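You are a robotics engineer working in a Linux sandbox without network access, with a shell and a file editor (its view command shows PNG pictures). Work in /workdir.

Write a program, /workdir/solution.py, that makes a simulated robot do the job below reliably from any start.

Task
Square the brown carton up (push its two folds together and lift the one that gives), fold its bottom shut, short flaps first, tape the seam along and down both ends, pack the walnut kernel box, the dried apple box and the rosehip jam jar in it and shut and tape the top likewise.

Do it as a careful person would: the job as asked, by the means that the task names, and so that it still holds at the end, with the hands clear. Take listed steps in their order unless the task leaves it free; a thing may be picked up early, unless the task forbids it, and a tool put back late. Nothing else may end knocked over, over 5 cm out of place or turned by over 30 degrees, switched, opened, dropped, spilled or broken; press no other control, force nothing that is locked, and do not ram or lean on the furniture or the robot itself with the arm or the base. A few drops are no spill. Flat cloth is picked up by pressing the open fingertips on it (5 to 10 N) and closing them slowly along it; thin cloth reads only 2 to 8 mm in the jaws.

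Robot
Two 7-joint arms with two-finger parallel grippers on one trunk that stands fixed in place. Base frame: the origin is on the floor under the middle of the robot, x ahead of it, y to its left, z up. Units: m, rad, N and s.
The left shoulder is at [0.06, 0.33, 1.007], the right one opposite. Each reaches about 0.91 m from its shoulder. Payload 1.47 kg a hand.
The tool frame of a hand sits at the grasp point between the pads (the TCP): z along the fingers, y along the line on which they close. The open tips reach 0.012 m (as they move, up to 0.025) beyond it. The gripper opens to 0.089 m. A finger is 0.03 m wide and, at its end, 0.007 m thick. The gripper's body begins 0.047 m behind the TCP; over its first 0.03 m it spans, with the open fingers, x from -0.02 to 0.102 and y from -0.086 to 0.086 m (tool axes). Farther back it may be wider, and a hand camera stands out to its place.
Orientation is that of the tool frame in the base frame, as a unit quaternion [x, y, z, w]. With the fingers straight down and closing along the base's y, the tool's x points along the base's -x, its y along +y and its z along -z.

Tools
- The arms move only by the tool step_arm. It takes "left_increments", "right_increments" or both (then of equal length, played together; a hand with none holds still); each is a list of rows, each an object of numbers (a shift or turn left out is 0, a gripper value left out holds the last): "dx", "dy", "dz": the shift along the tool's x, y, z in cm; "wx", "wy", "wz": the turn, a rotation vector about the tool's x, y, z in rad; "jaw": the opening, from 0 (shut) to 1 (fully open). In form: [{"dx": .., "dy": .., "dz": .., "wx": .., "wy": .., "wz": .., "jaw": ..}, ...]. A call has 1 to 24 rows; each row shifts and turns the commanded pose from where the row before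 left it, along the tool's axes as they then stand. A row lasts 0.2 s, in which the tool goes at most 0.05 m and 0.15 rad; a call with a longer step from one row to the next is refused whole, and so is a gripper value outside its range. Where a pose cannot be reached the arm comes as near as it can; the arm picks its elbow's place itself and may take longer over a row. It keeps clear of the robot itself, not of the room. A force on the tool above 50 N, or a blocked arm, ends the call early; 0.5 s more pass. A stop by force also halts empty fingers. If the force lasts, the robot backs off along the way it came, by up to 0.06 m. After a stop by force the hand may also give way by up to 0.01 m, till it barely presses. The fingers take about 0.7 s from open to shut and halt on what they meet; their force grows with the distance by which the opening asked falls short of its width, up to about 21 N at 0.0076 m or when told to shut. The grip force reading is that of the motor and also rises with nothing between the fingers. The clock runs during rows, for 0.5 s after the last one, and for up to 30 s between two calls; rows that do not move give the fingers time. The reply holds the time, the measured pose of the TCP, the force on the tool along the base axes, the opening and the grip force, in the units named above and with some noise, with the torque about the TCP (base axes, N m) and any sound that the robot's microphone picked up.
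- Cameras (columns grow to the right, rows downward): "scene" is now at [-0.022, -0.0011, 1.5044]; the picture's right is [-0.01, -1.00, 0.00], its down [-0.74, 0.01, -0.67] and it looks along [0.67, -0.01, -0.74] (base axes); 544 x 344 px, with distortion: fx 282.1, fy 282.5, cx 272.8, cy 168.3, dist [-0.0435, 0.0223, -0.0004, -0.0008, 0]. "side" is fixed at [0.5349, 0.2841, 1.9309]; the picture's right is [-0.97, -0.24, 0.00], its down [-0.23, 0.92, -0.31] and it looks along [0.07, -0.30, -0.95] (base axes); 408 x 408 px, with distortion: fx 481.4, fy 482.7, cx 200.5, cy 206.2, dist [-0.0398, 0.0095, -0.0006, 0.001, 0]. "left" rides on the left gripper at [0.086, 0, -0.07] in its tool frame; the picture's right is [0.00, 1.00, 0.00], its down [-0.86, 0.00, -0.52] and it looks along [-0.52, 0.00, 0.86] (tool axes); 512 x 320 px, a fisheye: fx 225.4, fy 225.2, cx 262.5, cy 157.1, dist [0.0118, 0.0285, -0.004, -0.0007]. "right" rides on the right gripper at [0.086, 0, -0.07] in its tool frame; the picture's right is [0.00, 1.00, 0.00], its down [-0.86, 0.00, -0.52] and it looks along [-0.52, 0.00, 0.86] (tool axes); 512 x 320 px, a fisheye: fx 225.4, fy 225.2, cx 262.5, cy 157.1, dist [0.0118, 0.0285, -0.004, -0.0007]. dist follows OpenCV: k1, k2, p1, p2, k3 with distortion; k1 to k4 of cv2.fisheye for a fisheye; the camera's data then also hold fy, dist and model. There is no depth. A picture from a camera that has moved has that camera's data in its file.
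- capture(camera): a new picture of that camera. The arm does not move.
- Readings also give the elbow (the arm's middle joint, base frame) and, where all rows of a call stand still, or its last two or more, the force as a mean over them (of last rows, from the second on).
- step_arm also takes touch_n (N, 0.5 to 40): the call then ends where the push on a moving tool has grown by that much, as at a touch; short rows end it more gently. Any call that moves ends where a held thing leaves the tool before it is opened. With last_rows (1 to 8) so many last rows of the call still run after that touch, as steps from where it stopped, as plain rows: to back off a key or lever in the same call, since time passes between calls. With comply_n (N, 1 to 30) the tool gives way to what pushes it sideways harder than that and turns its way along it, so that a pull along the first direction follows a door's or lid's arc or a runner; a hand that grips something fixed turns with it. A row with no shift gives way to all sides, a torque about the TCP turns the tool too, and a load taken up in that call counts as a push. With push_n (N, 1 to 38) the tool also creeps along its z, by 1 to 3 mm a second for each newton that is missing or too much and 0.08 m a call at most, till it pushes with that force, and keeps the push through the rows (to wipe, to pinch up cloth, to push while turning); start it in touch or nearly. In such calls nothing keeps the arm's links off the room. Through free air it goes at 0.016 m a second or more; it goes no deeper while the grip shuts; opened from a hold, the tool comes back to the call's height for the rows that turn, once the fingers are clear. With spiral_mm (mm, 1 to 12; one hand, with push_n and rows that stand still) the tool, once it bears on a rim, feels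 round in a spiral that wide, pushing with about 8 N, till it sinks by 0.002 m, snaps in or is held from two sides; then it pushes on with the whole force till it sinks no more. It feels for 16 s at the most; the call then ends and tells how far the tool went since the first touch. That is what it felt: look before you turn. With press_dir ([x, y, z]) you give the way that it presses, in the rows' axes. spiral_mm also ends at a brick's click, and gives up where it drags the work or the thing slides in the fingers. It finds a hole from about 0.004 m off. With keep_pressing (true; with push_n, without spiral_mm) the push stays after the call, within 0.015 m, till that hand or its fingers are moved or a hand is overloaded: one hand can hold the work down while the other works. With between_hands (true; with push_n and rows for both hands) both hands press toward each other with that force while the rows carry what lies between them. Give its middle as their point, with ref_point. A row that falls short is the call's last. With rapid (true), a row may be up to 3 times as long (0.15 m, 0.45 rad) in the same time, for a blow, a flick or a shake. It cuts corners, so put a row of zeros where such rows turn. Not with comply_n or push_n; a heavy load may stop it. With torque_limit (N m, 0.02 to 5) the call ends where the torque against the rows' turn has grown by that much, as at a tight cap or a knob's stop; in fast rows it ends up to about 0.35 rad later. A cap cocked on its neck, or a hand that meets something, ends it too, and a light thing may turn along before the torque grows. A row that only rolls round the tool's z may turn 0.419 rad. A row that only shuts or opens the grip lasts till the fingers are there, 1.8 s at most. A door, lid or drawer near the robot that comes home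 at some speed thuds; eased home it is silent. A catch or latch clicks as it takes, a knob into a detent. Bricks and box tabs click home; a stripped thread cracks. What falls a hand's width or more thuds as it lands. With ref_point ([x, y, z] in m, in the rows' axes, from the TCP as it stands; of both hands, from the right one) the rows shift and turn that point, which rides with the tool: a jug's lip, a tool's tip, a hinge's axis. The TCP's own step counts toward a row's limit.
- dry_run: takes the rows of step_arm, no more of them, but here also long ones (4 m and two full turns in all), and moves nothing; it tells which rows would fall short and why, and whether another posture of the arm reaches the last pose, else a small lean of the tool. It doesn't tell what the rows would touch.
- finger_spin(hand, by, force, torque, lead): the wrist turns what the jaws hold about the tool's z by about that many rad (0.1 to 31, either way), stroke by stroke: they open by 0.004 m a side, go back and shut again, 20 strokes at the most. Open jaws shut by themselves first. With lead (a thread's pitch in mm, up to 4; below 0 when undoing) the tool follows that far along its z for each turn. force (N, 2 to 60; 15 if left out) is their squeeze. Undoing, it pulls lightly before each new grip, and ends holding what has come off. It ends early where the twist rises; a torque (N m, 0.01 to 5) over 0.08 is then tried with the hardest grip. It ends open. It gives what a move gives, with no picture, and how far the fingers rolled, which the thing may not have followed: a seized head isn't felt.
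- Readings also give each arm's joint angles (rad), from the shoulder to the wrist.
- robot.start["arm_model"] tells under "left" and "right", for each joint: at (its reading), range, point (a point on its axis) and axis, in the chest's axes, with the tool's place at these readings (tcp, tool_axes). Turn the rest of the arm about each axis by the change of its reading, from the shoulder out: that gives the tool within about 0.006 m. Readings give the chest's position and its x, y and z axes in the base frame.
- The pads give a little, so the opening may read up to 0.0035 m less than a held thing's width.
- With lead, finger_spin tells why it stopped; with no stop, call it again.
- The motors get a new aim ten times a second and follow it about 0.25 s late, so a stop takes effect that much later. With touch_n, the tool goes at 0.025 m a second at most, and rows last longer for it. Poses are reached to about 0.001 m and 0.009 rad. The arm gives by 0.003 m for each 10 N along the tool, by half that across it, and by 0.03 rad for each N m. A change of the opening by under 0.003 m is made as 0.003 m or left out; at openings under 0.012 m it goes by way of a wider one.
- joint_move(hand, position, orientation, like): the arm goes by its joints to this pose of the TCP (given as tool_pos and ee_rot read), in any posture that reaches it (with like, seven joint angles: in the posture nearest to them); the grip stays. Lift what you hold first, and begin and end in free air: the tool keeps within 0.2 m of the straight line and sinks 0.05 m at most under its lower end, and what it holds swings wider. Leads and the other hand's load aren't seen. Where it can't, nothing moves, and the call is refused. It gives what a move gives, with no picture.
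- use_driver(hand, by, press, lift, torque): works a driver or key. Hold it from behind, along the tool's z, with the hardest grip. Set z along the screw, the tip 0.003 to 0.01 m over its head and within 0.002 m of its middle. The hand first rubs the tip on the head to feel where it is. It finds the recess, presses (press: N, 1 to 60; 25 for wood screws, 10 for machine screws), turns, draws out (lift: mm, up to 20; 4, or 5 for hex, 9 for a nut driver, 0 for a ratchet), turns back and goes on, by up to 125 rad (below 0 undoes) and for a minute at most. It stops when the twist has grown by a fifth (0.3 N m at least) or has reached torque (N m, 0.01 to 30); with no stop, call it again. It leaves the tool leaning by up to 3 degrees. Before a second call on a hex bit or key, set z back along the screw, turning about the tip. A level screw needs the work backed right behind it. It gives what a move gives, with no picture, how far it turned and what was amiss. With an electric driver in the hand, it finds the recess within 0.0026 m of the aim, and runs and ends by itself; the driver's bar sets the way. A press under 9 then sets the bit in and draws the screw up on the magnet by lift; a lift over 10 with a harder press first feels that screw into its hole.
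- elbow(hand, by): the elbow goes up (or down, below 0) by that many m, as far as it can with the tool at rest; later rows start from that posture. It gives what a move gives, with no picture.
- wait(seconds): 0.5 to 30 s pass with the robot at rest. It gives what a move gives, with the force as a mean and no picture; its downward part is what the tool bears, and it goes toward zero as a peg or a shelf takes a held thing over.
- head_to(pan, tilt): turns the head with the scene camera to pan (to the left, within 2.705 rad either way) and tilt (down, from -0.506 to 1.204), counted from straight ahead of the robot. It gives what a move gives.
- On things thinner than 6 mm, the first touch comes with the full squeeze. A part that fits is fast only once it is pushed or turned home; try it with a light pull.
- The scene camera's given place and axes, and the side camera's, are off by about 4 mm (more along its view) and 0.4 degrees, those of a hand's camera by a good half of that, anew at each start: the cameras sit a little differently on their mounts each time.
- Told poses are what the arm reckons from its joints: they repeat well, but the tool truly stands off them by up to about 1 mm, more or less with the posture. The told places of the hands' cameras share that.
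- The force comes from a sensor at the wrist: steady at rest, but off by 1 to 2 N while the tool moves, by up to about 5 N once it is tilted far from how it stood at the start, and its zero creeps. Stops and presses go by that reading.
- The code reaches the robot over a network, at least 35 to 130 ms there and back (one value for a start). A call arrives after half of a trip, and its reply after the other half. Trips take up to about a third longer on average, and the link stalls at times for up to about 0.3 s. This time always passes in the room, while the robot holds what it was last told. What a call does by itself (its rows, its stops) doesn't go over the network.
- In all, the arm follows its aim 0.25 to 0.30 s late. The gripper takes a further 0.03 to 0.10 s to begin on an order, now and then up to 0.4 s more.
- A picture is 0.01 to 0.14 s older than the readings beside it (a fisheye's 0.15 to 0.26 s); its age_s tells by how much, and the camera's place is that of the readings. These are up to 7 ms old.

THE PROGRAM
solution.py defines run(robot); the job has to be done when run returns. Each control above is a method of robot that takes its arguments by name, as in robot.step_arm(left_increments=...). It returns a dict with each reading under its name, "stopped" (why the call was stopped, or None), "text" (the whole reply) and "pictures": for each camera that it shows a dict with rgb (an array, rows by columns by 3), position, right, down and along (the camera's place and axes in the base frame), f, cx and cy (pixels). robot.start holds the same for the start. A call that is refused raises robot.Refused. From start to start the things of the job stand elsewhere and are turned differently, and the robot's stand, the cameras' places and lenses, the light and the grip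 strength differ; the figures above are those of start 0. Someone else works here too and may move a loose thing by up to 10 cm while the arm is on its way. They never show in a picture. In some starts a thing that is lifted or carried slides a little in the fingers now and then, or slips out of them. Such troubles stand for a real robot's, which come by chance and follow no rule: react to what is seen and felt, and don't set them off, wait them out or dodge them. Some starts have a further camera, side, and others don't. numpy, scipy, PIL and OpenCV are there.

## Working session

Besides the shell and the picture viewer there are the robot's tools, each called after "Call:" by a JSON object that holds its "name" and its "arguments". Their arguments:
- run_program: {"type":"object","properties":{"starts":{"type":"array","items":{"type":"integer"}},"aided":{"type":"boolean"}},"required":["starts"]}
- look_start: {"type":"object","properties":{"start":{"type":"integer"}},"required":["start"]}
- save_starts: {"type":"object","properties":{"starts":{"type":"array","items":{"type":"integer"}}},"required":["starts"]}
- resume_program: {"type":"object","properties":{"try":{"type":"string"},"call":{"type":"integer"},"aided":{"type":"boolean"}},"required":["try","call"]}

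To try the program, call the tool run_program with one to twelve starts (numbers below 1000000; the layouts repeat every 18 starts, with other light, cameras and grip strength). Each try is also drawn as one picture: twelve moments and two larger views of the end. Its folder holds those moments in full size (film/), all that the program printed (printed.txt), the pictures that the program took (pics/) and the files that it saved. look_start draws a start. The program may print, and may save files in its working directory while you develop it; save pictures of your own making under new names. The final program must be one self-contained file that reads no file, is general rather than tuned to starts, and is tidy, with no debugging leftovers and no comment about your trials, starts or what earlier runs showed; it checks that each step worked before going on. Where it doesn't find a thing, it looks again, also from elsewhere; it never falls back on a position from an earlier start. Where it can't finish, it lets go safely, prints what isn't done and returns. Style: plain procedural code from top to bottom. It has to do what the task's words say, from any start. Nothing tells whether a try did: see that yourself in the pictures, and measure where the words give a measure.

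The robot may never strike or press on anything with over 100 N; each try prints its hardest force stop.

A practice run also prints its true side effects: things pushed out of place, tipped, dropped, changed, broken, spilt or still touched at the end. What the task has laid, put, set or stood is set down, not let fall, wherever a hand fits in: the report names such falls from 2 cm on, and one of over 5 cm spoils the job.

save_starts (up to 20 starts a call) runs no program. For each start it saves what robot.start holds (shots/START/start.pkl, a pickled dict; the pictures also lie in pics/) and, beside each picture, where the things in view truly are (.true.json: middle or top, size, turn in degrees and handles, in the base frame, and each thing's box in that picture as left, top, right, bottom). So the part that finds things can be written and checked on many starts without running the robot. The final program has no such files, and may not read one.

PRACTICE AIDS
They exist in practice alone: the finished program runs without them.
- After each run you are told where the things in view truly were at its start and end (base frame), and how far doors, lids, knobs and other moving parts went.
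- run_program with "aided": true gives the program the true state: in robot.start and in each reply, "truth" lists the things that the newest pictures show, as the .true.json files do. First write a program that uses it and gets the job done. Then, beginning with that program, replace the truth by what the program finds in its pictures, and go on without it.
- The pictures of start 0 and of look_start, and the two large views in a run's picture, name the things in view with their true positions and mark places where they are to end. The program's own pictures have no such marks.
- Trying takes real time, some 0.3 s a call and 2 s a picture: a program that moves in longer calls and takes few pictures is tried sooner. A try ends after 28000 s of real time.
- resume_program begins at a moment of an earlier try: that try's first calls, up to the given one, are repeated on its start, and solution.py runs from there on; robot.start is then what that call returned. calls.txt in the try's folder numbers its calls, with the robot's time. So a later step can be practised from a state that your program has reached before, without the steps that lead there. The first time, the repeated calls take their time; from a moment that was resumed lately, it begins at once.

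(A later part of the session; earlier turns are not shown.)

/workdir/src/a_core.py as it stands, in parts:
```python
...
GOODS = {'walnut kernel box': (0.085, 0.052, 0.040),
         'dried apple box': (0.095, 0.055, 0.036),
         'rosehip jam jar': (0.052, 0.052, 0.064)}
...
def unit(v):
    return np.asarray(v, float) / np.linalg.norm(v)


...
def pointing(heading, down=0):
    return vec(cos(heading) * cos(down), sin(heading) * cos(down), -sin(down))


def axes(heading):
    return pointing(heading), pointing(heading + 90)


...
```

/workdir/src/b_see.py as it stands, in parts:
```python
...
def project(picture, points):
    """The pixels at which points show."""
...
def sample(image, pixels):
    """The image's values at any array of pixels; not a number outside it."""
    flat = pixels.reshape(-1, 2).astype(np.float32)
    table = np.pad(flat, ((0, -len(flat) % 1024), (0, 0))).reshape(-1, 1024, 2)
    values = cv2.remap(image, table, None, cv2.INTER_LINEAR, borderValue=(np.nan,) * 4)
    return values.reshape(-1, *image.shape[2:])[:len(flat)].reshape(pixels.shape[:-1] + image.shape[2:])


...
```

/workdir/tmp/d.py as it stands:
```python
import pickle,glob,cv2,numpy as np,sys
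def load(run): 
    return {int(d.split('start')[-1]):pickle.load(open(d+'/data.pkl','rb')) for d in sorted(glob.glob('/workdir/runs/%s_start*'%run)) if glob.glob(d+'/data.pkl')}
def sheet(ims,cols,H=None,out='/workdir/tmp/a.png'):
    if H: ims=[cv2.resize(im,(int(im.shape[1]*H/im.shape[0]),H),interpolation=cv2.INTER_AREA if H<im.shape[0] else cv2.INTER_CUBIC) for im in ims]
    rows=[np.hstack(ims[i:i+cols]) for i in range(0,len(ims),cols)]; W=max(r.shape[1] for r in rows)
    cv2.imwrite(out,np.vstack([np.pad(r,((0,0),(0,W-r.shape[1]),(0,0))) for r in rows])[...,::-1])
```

Call:
{"name": "run_program", "arguments": {"starts": [40,41,43], "aided": true}}

```text
start 40: the program crashed; ended at 169 s after 137 calls; force stops 0; side effects: parcel back bottom is still touched; parcel front bottom is still touched; picture: runs/061_start40/film.png
truly, at the start (base frame, m): brown carton middle [0.643, -0.194, 0.742], turned -84.0 degrees; walnut kernel box middle [0.707, 0.196, 0.769], turned 2.0 degrees; brown carton inside top [0.601, -0.198, 0.813], turned -84.0 degrees; dried apple box middle [0.71, 0.101, 0.767], turned 7.0 degrees; rosehip jam jar middle [0.704, 0.288, 0.781], turned 12.0 degrees; brown carton back bottom flap middle [0.574, -0.342, 0.751], turned to 0.0 degrees (shut 90.0, open 0.0); brown carton front bottom flap middle [0.56, -0.203, 0.742], turned to 0.0 degrees (shut 90.0, open 0.0); brown carton back wall middle [0.657, -0.333, 0.751], turned to 178.0 degrees (shut 90.0, open 0.0); brown carton left bottom flap middle [0.56, -0.172, 0.748], turned to 0.0 degrees (shut 90.0, open 0.0); brown carton left wall middle [0.64, -0.164, 0.748], turned to 2.0 degrees (shut 90.0, open 0.0); brown carton back top flap middle [0.741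, -0.325, 0.751], turned to 0.0 degrees (shut 90.0, open 0.0); brown carton front top flap middle [0.726, -0.185, 0.742], turned to 0.0 degrees (shut 90.0, open 0.0); brown carton left top flap middle [0.719, -0.156, 0.748], turned to 0.0 degrees (shut 90.0, open 0.0); blue tape gun middle [0.721, -0.518, 0.769], turned 2.0 degrees
truly, at the end (base frame, m): brown carton middle [0.572, -0.267, 0.859], turned -42.0 degrees; walnut kernel box middle [0.707, 0.196, 0.769], turned 2.0 degrees; brown carton inside top [0.619, -0.214, 0.901], turned -42.0 degrees; dried apple box middle [0.71, 0.101, 0.767], turned 7.0 degrees; rosehip jam jar middle [0.704, 0.288, 0.781], turned 12.0 degrees; brown carton left bottom flap middle [0.571, -0.172, 0.903], turned to 90.0 degrees (shut 90.0, open 0.0); brown carton left wall middle [0.545, -0.147, 0.859], turned to 88.2 degrees (shut 90.0, open 0.0); brown carton front bottom flap middle [0.595, -0.241, 0.907], turned to 90.3 degrees (shut 90.0, open 0.0); brown carton back bottom flap middle [0.646, -0.189, 0.907], turned to 90.3 degrees (shut 90.0, open 0.0); brown carton back wall middle [0.67, -0.163, 0.859], turned to 91.8 degrees (shut 90.0, open 0.0); brown carton left top flap middle [0.545, -0.147, 0.779], turned to 0.0 degrees (shut 90.0, open 0.0); brown carton right bottom flap middle [0.671, -0.258, 0.903], turned to 90.0 degrees (shut 90.0, open 0.0); brown carton front top flap middle [0.572, -0.267, 0.775], turned to 0.3 degrees (shut 90.0, open 0.0); brown carton back top flap middle [0.669, -0.164, 0.775], turned to 3.4 degrees (shut 90.0, open 0.0); brown carton right wall middle [0.697, -0.282, 0.859], turned to 88.2 degrees (shut 90.0, open 0.0); brown carton right top flap middle [0.697, -0.283, 0.779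], turned to -0.0 degrees (shut 90.0, open 0.0)
truly, parts that move: brown carton back bottom flap turns from 90 (shut) to 0 (open) degrees: 0 at the start, -1.6 to 90.3 on the way, 90.3 at the end; brown carton front bottom flap turns from 90 (shut) to 0 (open) degrees: 0 at the start, -1.5 to 90.3 on the way, 90.3 at the end; brown carton back wall turns from 90 (shut) to 0 (open) degrees: 178 at the start, 45 to 178 on the way, 91.8 at the end; brown carton left bottom flap turns from 90 (shut) to 0 (open) degrees: 0 at the start, 0 to 101.8 on the way, 90 at the end; brown carton left wall turns from 90 (shut) to 0 (open) degrees: 2 at the start, 2 to 135 on the way, 88.2 at the end; brown carton back top flap turns from 90 (shut) to 0 (open) degrees: 0 at the start, -0.1 to 3.7 on the way, 3.4 at the end; brown carton front top flap turns from 90 (shut) to 0 (open) degrees: 0 at the start, -1 to 1.4 on the way, 0.3 at the end; brown carton left top flap turns from 90 (shut) to 0 (open) degrees: 0 at the start, 0 to 0 on the way, 0 at the end
Traceback (most recent call last):
  File "solution.py", line 1056, in run
    try: f(robot)
         ~^^^^^^^
  File "solution.py", line 1121, in run
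    shut_and_tape('bottom')
    ~~~~~~~~~~~~~^^^^^^^^^^
  File "solution.py", line 1104, in shut_and_tape
    hold, seated = again(gun)
                   ~~~~~^^^^^
  File "solution.py", line 1087, in again
    try: return f()
                ~^^
  File "solution.py", line 1101, in gun
    handle, gh = t_gun()
                 ~~~~~^^
  File "solution.py", line 1041, in t_gun
    g = truth('blue tape gun')['blue tape gun']; u, v = axes(g['yaw']); p = np.array(g['centre']) - 0.045 * u - 0.019 * v; p[2] = 0.772
        ~~~~~~~~~~~~~~~~~~~~~~^^^^^^^^^^^^^^^^^
KeyError: 'blue tape gun'

start 41: the program crashed; ended at 16 s after 17 calls; force stops 0; side effects: none; picture: runs/061_start41/film.png
truly, at the start (base frame, m): walnut kernel box middle [0.732, 0.186, 0.769], turned -136.0 degrees; brown carton inside top [0.632, -0.13, 0.813], turned -90.0 degrees; dried apple box middle [0.666, 0.253, 0.767], turned -130.0 degrees; rosehip jam jar middle [0.797, 0.12, 0.781], turned -126.0 degrees; brown carton left bottom flap middle [0.595, -0.1, 0.748], turned to 0.0 degrees (shut 90.0, open 0.0); brown carton front bottom flap middle [0.591, -0.13, 0.742], turned to 0.0 degrees (shut 90.0, open 0.0); brown carton back bottom flap middle [0.591, -0.27, 0.751], turned to 0.0 degrees (shut 90.0, open 0.0)
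truly, at the end (base frame, m): walnut kernel box middle [0.732, 0.186, 0.769], turned -136.0 degrees; brown carton inside top [0.632, -0.13, 0.813], turned -90.0 degrees; dried apple box middle [0.666, 0.253, 0.767], turned -130.0 degrees; rosehip jam jar middle [0.797, 0.12, 0.781], turned -126.0 degrees; blue tape gun middle [0.719, -0.46, 0.769], turned 0.0 degrees; brown carton right bottom flap middle [0.595, -0.3, 0.744], turned to -0.0 degrees (shut 90.0, open 0.0); brown carton back bottom flap middle [0.591, -0.27, 0.751], turned to 0.0 degrees (shut 90.0, open 0.0)
truly, parts that move: brown carton left bottom flap turns from 90 (shut) to 0 (open) degrees: 0 at the start, 0 to 0 on the way, 0 at the end; brown carton front bottom flap turns from 90 (shut) to 0 (open) degrees: 0 at the start, 0 to 0 on the way, 0 at the end; brown carton back bottom flap turns from 90 (shut) to 0 (open) degrees: 0 at the start, 0 to 0 on the way, 0 at the end; brown carton back wall turns from 90 (shut) to 0 (open) degrees: 178 at the start, 178 to 178 on the way, 178 at the end; brown carton left wall turns from 90 (shut) to 0 (open) degrees: 2 at the start, 2 to 2 on the way, 2 at the end; brown carton back top flap turns from 90 (shut) to 0 (open) degrees: 0 at the start, 0 to 0 on the way, 0 at the end; brown carton right bottom flap turns from 90 (shut) to 0 (open) degrees: -0 at the start, -0 to -0 on the way, -0 at the end
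Traceback (most recent call last):
  File "solution.py", line 1056, in run
    try: f(robot)
         ~^^^^^^^
  File "solution.py", line 1118, in run
    fold = again(square)
  File "solution.py", line 1087, in again
    try: return f()
                ~^^
  File "solution.py", line 1115, in square
    fold, h = t_flat()
    ^^^^^^^
TypeError: cannot unpack non-iterable NoneType object

start 43: the program ran to its end; ended at 334 s after 223 calls; force stops 0; side effects: none; picture: runs/061_start43/film.png
truly, at the start (base frame, m): brown carton middle [0.662, -0.178, 0.742], turned -85.0 degrees; walnut kernel box middle [0.816, 0.161, 0.769], turned 102.0 degrees; brown carton inside top [0.62, -0.181, 0.813], turned -85.0 degrees; dried apple box middle [0.909, 0.181, 0.767], turned 108.0 degrees; rosehip jam jar middle [0.726, 0.142, 0.781], turned 112.0 degrees; brown carton front bottom flap middle [0.579, -0.185, 0.742], turned to 0.0 degrees (shut 90.0, open 0.0); brown carton left bottom flap middle [0.58, -0.155, 0.748], turned to 0.0 degrees (shut 90.0, open 0.0); brown carton back bottom flap middle [0.591, -0.324, 0.751], turned to 0.0 degrees (shut 90.0, open 0.0); brown carton left wall middle [0.66, -0.148, 0.748], turned to 2.0 degrees (shut 90.0, open 0.0); brown carton back wall middle [0.675, -0.317, 0.751], turned to 178.0 degrees (shut 90.0, open 0.0)
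truly, at the end (base frame, m): brown carton middle [0.578, -0.273, 0.859], turned -39.0 degrees; walnut kernel box middle [0.816, 0.161, 0.769], turned 102.0 degrees; brown carton inside top [0.623, -0.217, 0.901], turned -39.0 degrees; dried apple box middle [0.909, 0.181, 0.767], turned 108.0 degrees; rosehip jam jar middle [0.726, 0.142, 0.781], turned 112.0 degrees; brown carton left bottom flap middle [0.573, -0.178, 0.903], turned to 89.9 degrees (shut 90.0, open 0.0); brown carton left wall middle [0.546, -0.154, 0.859], turned to 87.9 degrees (shut 90.0, open 0.0); brown carton front bottom flap middle [0.601, -0.245, 0.907], turned to 90.3 degrees (shut 90.0, open 0.0); brown carton back bottom flap middle [0.65, -0.192, 0.907], turned to 90.3 degrees (shut 90.0, open 0.0); brown carton right bottom flap middle [0.677, -0.259, 0.903], turned to 89.9 degrees (shut 90.0, open 0.0); brown carton back wall middle [0.672, -0.164, 0.859], turned to 92.1 degrees (shut 90.0, open 0.0); brown carton left top flap middle [0.546, -0.154, 0.779], turned to 0.0 degrees (shut 90.0, open 0.0); brown carton right wall middle [0.705, -0.282, 0.859], turned to 87.9 degrees (shut 90.0, open 0.0); brown carton front top flap middle [0.578, -0.273, 0.775], turned to -0.1 degrees (shut 90.0, open 0.0); brown carton back top flap middle [0.671, -0.165, 0.775], turned to 1.6 degrees (shut 90.0, open 0.0); blue tape gun middle [0.692, -0.545, 0.769], turned -4.0 degrees
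truly, parts that move: brown carton front bottom flap turns from 90 (shut) to 0 (open) degrees: 0 at the start, -1.5 to 90.3 on the way, 90.3 at the end; brown carton left bottom flap turns from 90 (shut) to 0 (open) degrees: 0 at the start, 0 to 101.5 on the way, 89.9 at the end; brown carton back bottom flap turns from 90 (shut) to 0 (open) degrees: 0 at the start, -1.8 to 90.3 on the way, 90.3 at the end; brown carton left wall turns from 90 (shut) to 0 (open) degrees: 2 at the start, 2 to 135 on the way, 87.9 at the end; brown carton back wall turns from 90 (shut) to 0 (open) degrees: 178 at the start, 45 to 178 on the way, 92.1 at the end; brown carton back top flap turns from 90 (shut) to 0 (open) degrees: 0 at the start, -0.1 to 3.2 on the way, 1.6 at the end; brown carton right bottom flap turns from 90 (shut) to 0 (open) degrees: -0 at the start, -0 to 97.9 on the way, 89.9 at the end; brown carton right wall turns from 90 (shut) to 0 (open) degrees: 2 at the start, 2 to 88 on the way, 87.9 at the end
#148 in hand 13.8 -0.0057 -0.0020 24.8
#154 in hand 39.0 0.0063 -0.0020 19.4
#161 in hand 14.0 -0.0057 -0.0013 24.0
#201 !! shut_and_tape:1108/put_gun_back:823 joint_move POSTURE [-1.723, 0.602, 2.189, 1.998, 1.785, 0.115, 0.188] for [-1.48  0.81  2.14  1.92  1.9  -0.12 -0.12] F [0.0000 -0.0000 1.000] [0.0000 -0.0000 -5.0]
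#202 !! shut_and_tape:1108/put_gun_back:823 joint_move POSTURE [-1.623, 0.572, 1.962, 1.854, 1.593, 0.353, -0.115] for [-1.49  0.78  2.    1.86  1.39  0.15 -0.08] F [1.000 -0.0000 1.000] [0.0000 0.0000 -5.0]
#222 enter right 0 -1 None
#222 GIVEUP the right hand cannot reach its work
#223 end th 87.9 [0.578 -0.273 0.859] yaw -39.0 tilt 90 bb=90 bt=2 fb=90 lb=90 rb=90
```

```bash
cd /workdir && python3 -c "
import sys; sys.path.insert(0,'tmp')
from d import *
D=load('061')[43]
ims=[]
for x in D:
    for c,p in x['pics'].items():
        im=cv2.resize(p['rgb'],(400,250),interpolation=cv2.INTER_AREA); cv2.putText(im,x['tag']+' '+c,(3,14),0,0.45,(255,255,0),1); ims.append(im)
print(len(ims)); sheet(ims[:20],4)
"
```

```text
25
```

View /workdir/tmp/a.png

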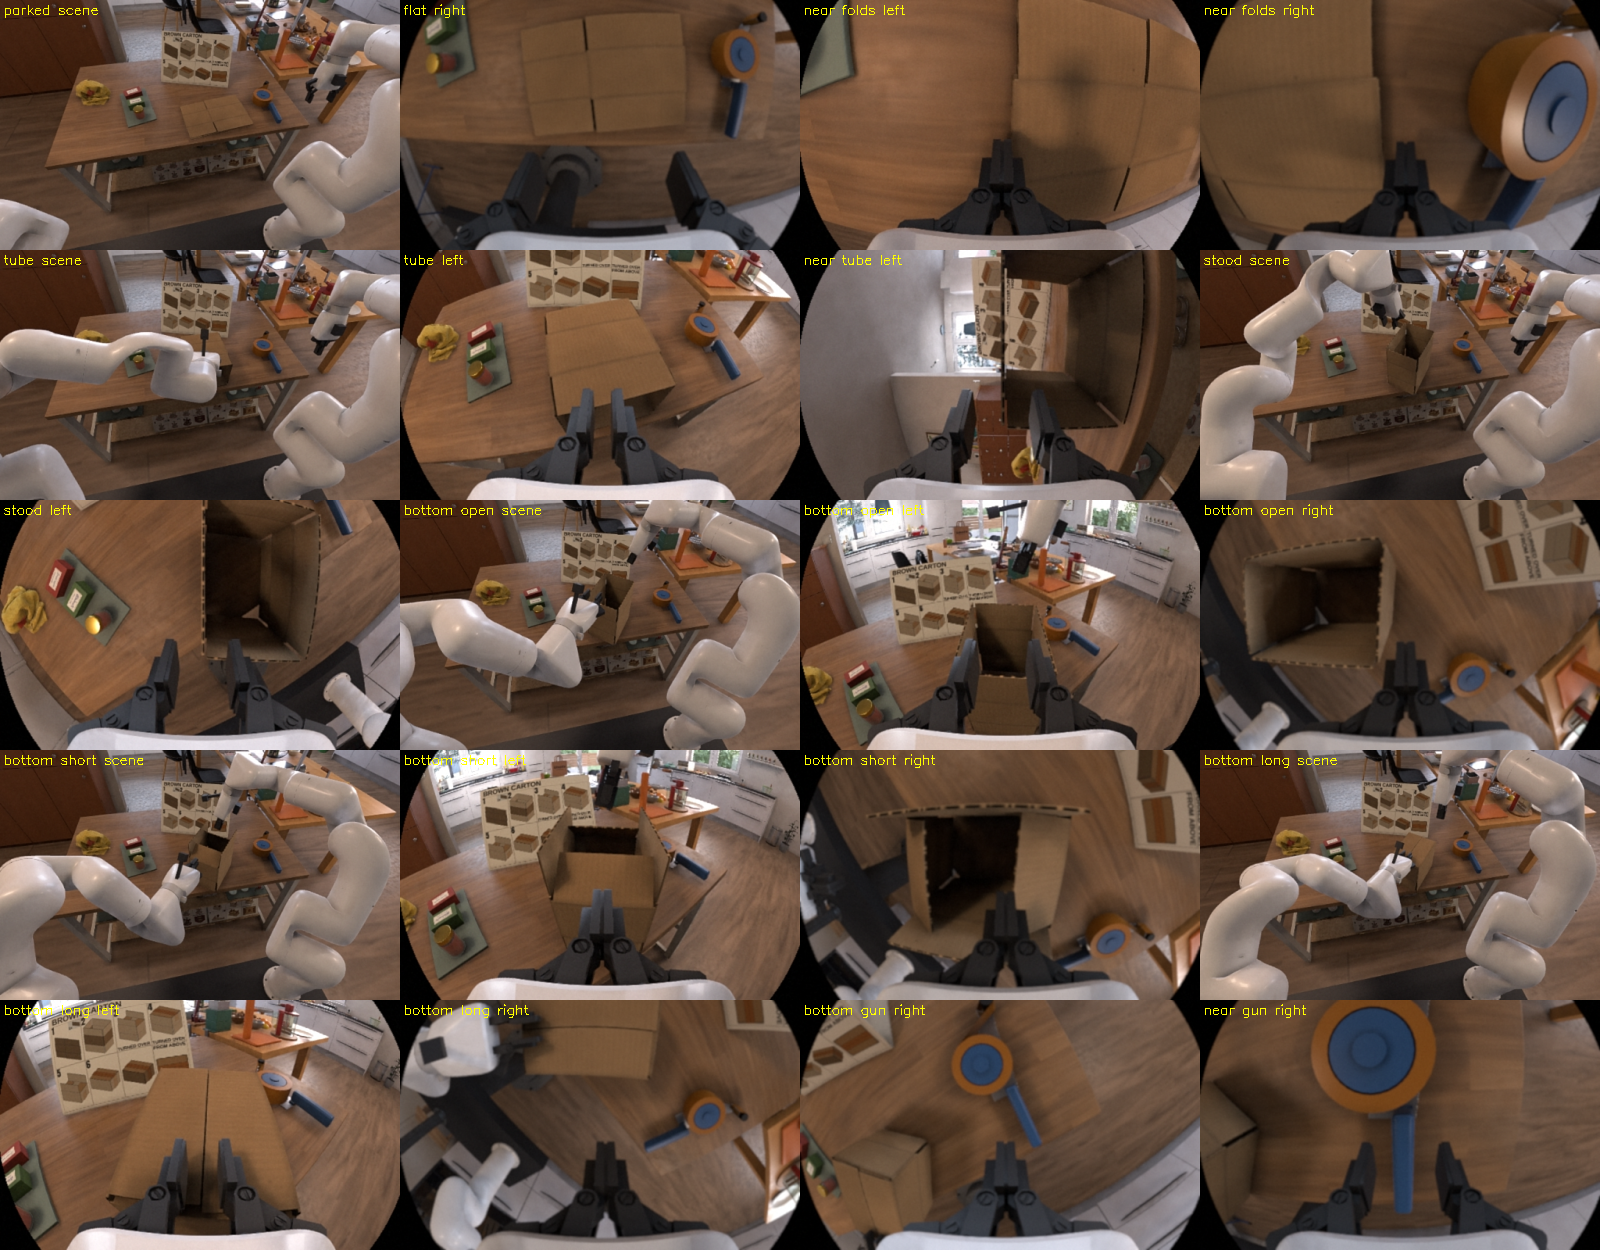

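```bash
cd /workdir && cat > tmp/c1.py <<'E'
import sys; sys.path.insert(0,'tmp')
from d import *
D=load('050'); E=load('061')
ps=[D[s][1]['pics']['right'] for s in (0,19,22,27)]+[D[s][0]['pics']['scene'] for s in (0,22)]+[x['pics'][c] for x in E[43] for t,c in (('bottom open','right'),('tube','left'),('bottom long','left')) if x['tag']==t]
ims=[]
for p in ps:
    rgb=cv2.GaussianBlur(p['rgb'].astype(np.float32),(0,0),1.2); L=np.log(rgb+0.03*np.median(rgb)+1)
    c=L[...,1]-0.58*L[...,0]-0.42*L[...,2]; c=c-np.median(c[100:220,150:350])
    g=np.clip(128+c*1200,0,255).astype(np.uint8)
    ims+= [cv2.resize(p['rgb'],(266,166),interpolation=cv2.INTER_AREA), cv2.resize(np.dstack([g]*3),(266,166),interpolation=cv2.INTER_AREA)]
sheet(ims,6)
E
python3 tmp/c1.py
```

```text
(no output)
```

View /workdir/tmp/a.png

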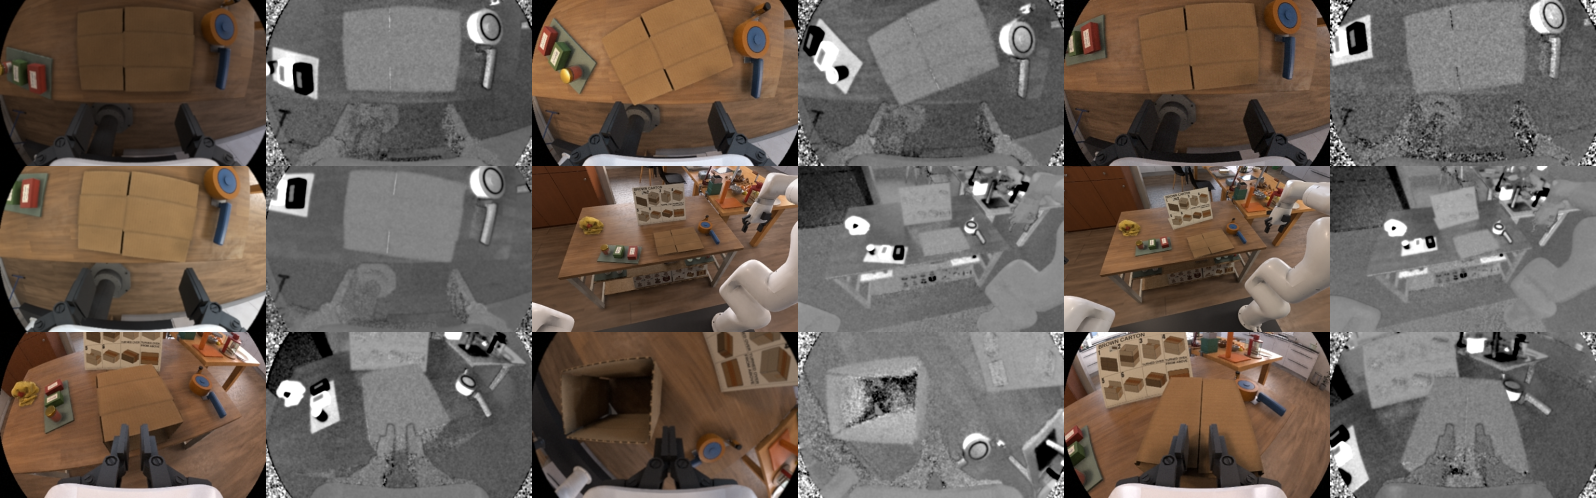

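```bash
cd /workdir && cat > tmp/c2.py <<'E'
import sys; sys.path.insert(0,'tmp')
from d import *
exec(open('src/a_core.py').read()); exec(open('src/b_see.py').read())
np.set_printoptions(precision=2,suppress=True,linewidth=200)
D=load('050'); out={}
for s,v in D.items():
    T={}
    for x in v: T.update(x['truth'])
    for x in v:
        for c,p in x['pics'].items():
            rgb=cv2.GaussianBlur(p['rgb'].astype(np.float32),(0,0),0.7); L=np.log(rgb+0.03*np.median(rgb)+1)
            F=np.dstack([L.mean(-1),L[...,0]-L[...,1],L[...,1]-L[...,2]])
            def med(P):
                a=sample(F,project(p,np.array(P))); a=a[np.isfinite(a[:,0])]
                return np.median(a,0) if len(a)>len(P)/2 else None
            tab=med([(a,b,.74) for a in np.linspace(.53,.85,9) for b in np.linspace(-.6,.4,21)]) if c=='scene' else med([(a,b+p['position'][1],.74) for a in np.linspace(.53,.85,9) for b in np.linspace(-.3,.3,21)])
            if tab is None or x['tag'] not in('parked','goods','gun'): continue
            r={'table':tab}
            for k in GOODS:
                if k in x['truth'] and x['tag']!='gun':
                    t=T[k]; u,w=axes(t['yaw']); top=np.array(t['centre'])+GOODS[k][2]/2*Z
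                    r[k[:6]+' mid']=med([top+a*u+b*w for a in(-.01,0,.01) for b in(-.008,0,.008)])
                    if 'box' in k: r[k[:6]+' rim']=med([top+a*u*(GOODS[k][0]/2-.004)+b*w for a in(-1,1) for b in(-.015,0,.015)])
                    d=unit((p['position']-top)*(1,1,0)); r[k[:6]+' side']=med([top+d*.026-z*Z for z in(.018,.024,.03)])
            if 'produce board' in x['truth']: t=T['produce board']; u,w=axes(t['yaw']); r['board']=med([np.array(t['centre'])+.005*Z+a*u+b*w for a in(-.066,.066) for b in(-.12,-.05,.05,.12)])
            if 'blue tape gun' in x['truth']:
                t=T['blue tape gun']; u,w=axes(t['yaw']); c0=np.array(t['centre']); hub=c0+.036*u+.011*w; hub[2]=.795
                r['hub']=med([hub+.025*pointing(a) for a in range(0,360,45)]); r['roll']=med([hub+.046*pointing(a) for a in range(0,360,45)]); r['handle']=med([c0-a*u-.019*w+.012*Z for a in(.06,.08,.1,.12)])
            for k,a in r.items():
                if a is not None: out.setdefault((c=='scene',k),[]).append(a-(tab*(1,0,0) if k!='table' else 0))
for k in sorted(out): a=np.array(out[k]); print(k,len(a),'min',a.min(0),'med',np.median(a,0),'max',a.max(0))
E
python3 tmp/c2.py
```

```text
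(False, 'board') 10 min [-0.08 -0.06  0.13] med [ 0.09 -0.01  0.18] max [0.16 0.07 0.24]
(False, 'dried  mid') 9 min [0.61 0.04 0.08] med [0.73 0.07 0.12] max [0.81 0.18 0.18]
(False, 'dried  rim') 9 min [-0.27  0.69  0.18] med [-0.19  0.76  0.23] max [-0.07  0.86  0.27]
(False, 'dried  side') 9 min [-1.28  0.25  0.23] med [-0.72  0.84  0.29] max [-0.47  0.95  0.45]
(False, 'handle') 9 min [-0.2  -0.44 -0.35] med [-0.13 -0.31 -0.33] max [ 0.17 -0.15 -0.22]
(False, 'hub') 11 min [-3.3  -0.46 -0.4 ] med [-0.2  -0.34 -0.31] max [-0.13  0.    0.02]
(False, 'roll') 9 min [-0.22  0.46  0.92] med [-0.17  0.53  1.  ] max [-0.11  0.64  1.13]
(False, 'rosehi mid') 9 min [-0.47 -0.03  0.01] med [0.62 0.22 0.91] max [0.91 0.4  1.13]
(False, 'rosehi side') 9 min [-0.6   0.1   0.17] med [-0.2   0.24  0.22] max [-0.01  0.32  0.62]
(False, 'table') 18 min [3.96 0.24 0.32] med [4.47 0.31 0.37] max [4.94 0.44 0.47]
(False, 'walnut mid') 9 min [0.57 0.03 0.04] med [0.66 0.07 0.11] max [0.77 0.18 0.18]
(False, 'walnut rim') 9 min [-0.19 -0.18  0.41] med [-0.12 -0.14  0.46] max [-0.05 -0.03  0.54]
(False, 'walnut side') 9 min [-0.55 -0.07  0.14] med [0.23 0.   0.31] max [0.69 0.13 0.58]
(True, 'dried  mid') 11 min [0.65 0.06 0.08] med [0.73 0.13 0.11] max [0.82 0.24 0.16]
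(True, 'dried  rim') 11 min [-0.5   0.44  0.11] med [-0.21  0.65  0.27] max [0.19 0.82 0.32]
(True, 'dried  side') 11 min [-1.13  0.14  0.11] med [-0.64  0.94  0.29] max [0.03 1.09 0.45]
(True, 'handle') 11 min [-0.37 -0.36 -0.31] med [-0.12 -0.25 -0.25] max [0.12 0.35 0.28]
(True, 'hub') 11 min [-0.27 -0.33 -0.31] med [-0.16 -0.15 -0.21] max [-0.04  0.21  0.11]
(True, 'roll') 11 min [-0.21  0.38  0.43] med [-0.08  0.43  0.54] max [0.07 0.47 0.69]
(True, 'rosehi mid') 11 min [-0.42  0.16  0.61] med [-0.15  0.26  0.78] max [-0.02  0.31  0.9 ]
(True, 'rosehi side') 11 min [-0.8   0.5   0.26] med [-0.54  0.64  0.4 ] max [-0.39  0.69  0.57]
(True, 'table') 11 min [4.11 0.3  0.35] med [4.41 0.32 0.42] max [4.74 0.4  0.44]
(True, 'walnut mid') 11 min [0.65 0.02 0.08] med [0.71 0.07 0.14] max [0.77 0.13 0.19]
(True, 'walnut rim') 11 min [-0.35 -0.12  0.22] med [-0.11 -0.07  0.42] max [0.24 0.13 0.53]
(True, 'walnut side') 11 min [-0.9  -0.22  0.48] med [-0.76 -0.17  0.63] max [0.14 0.18 0.75]
```

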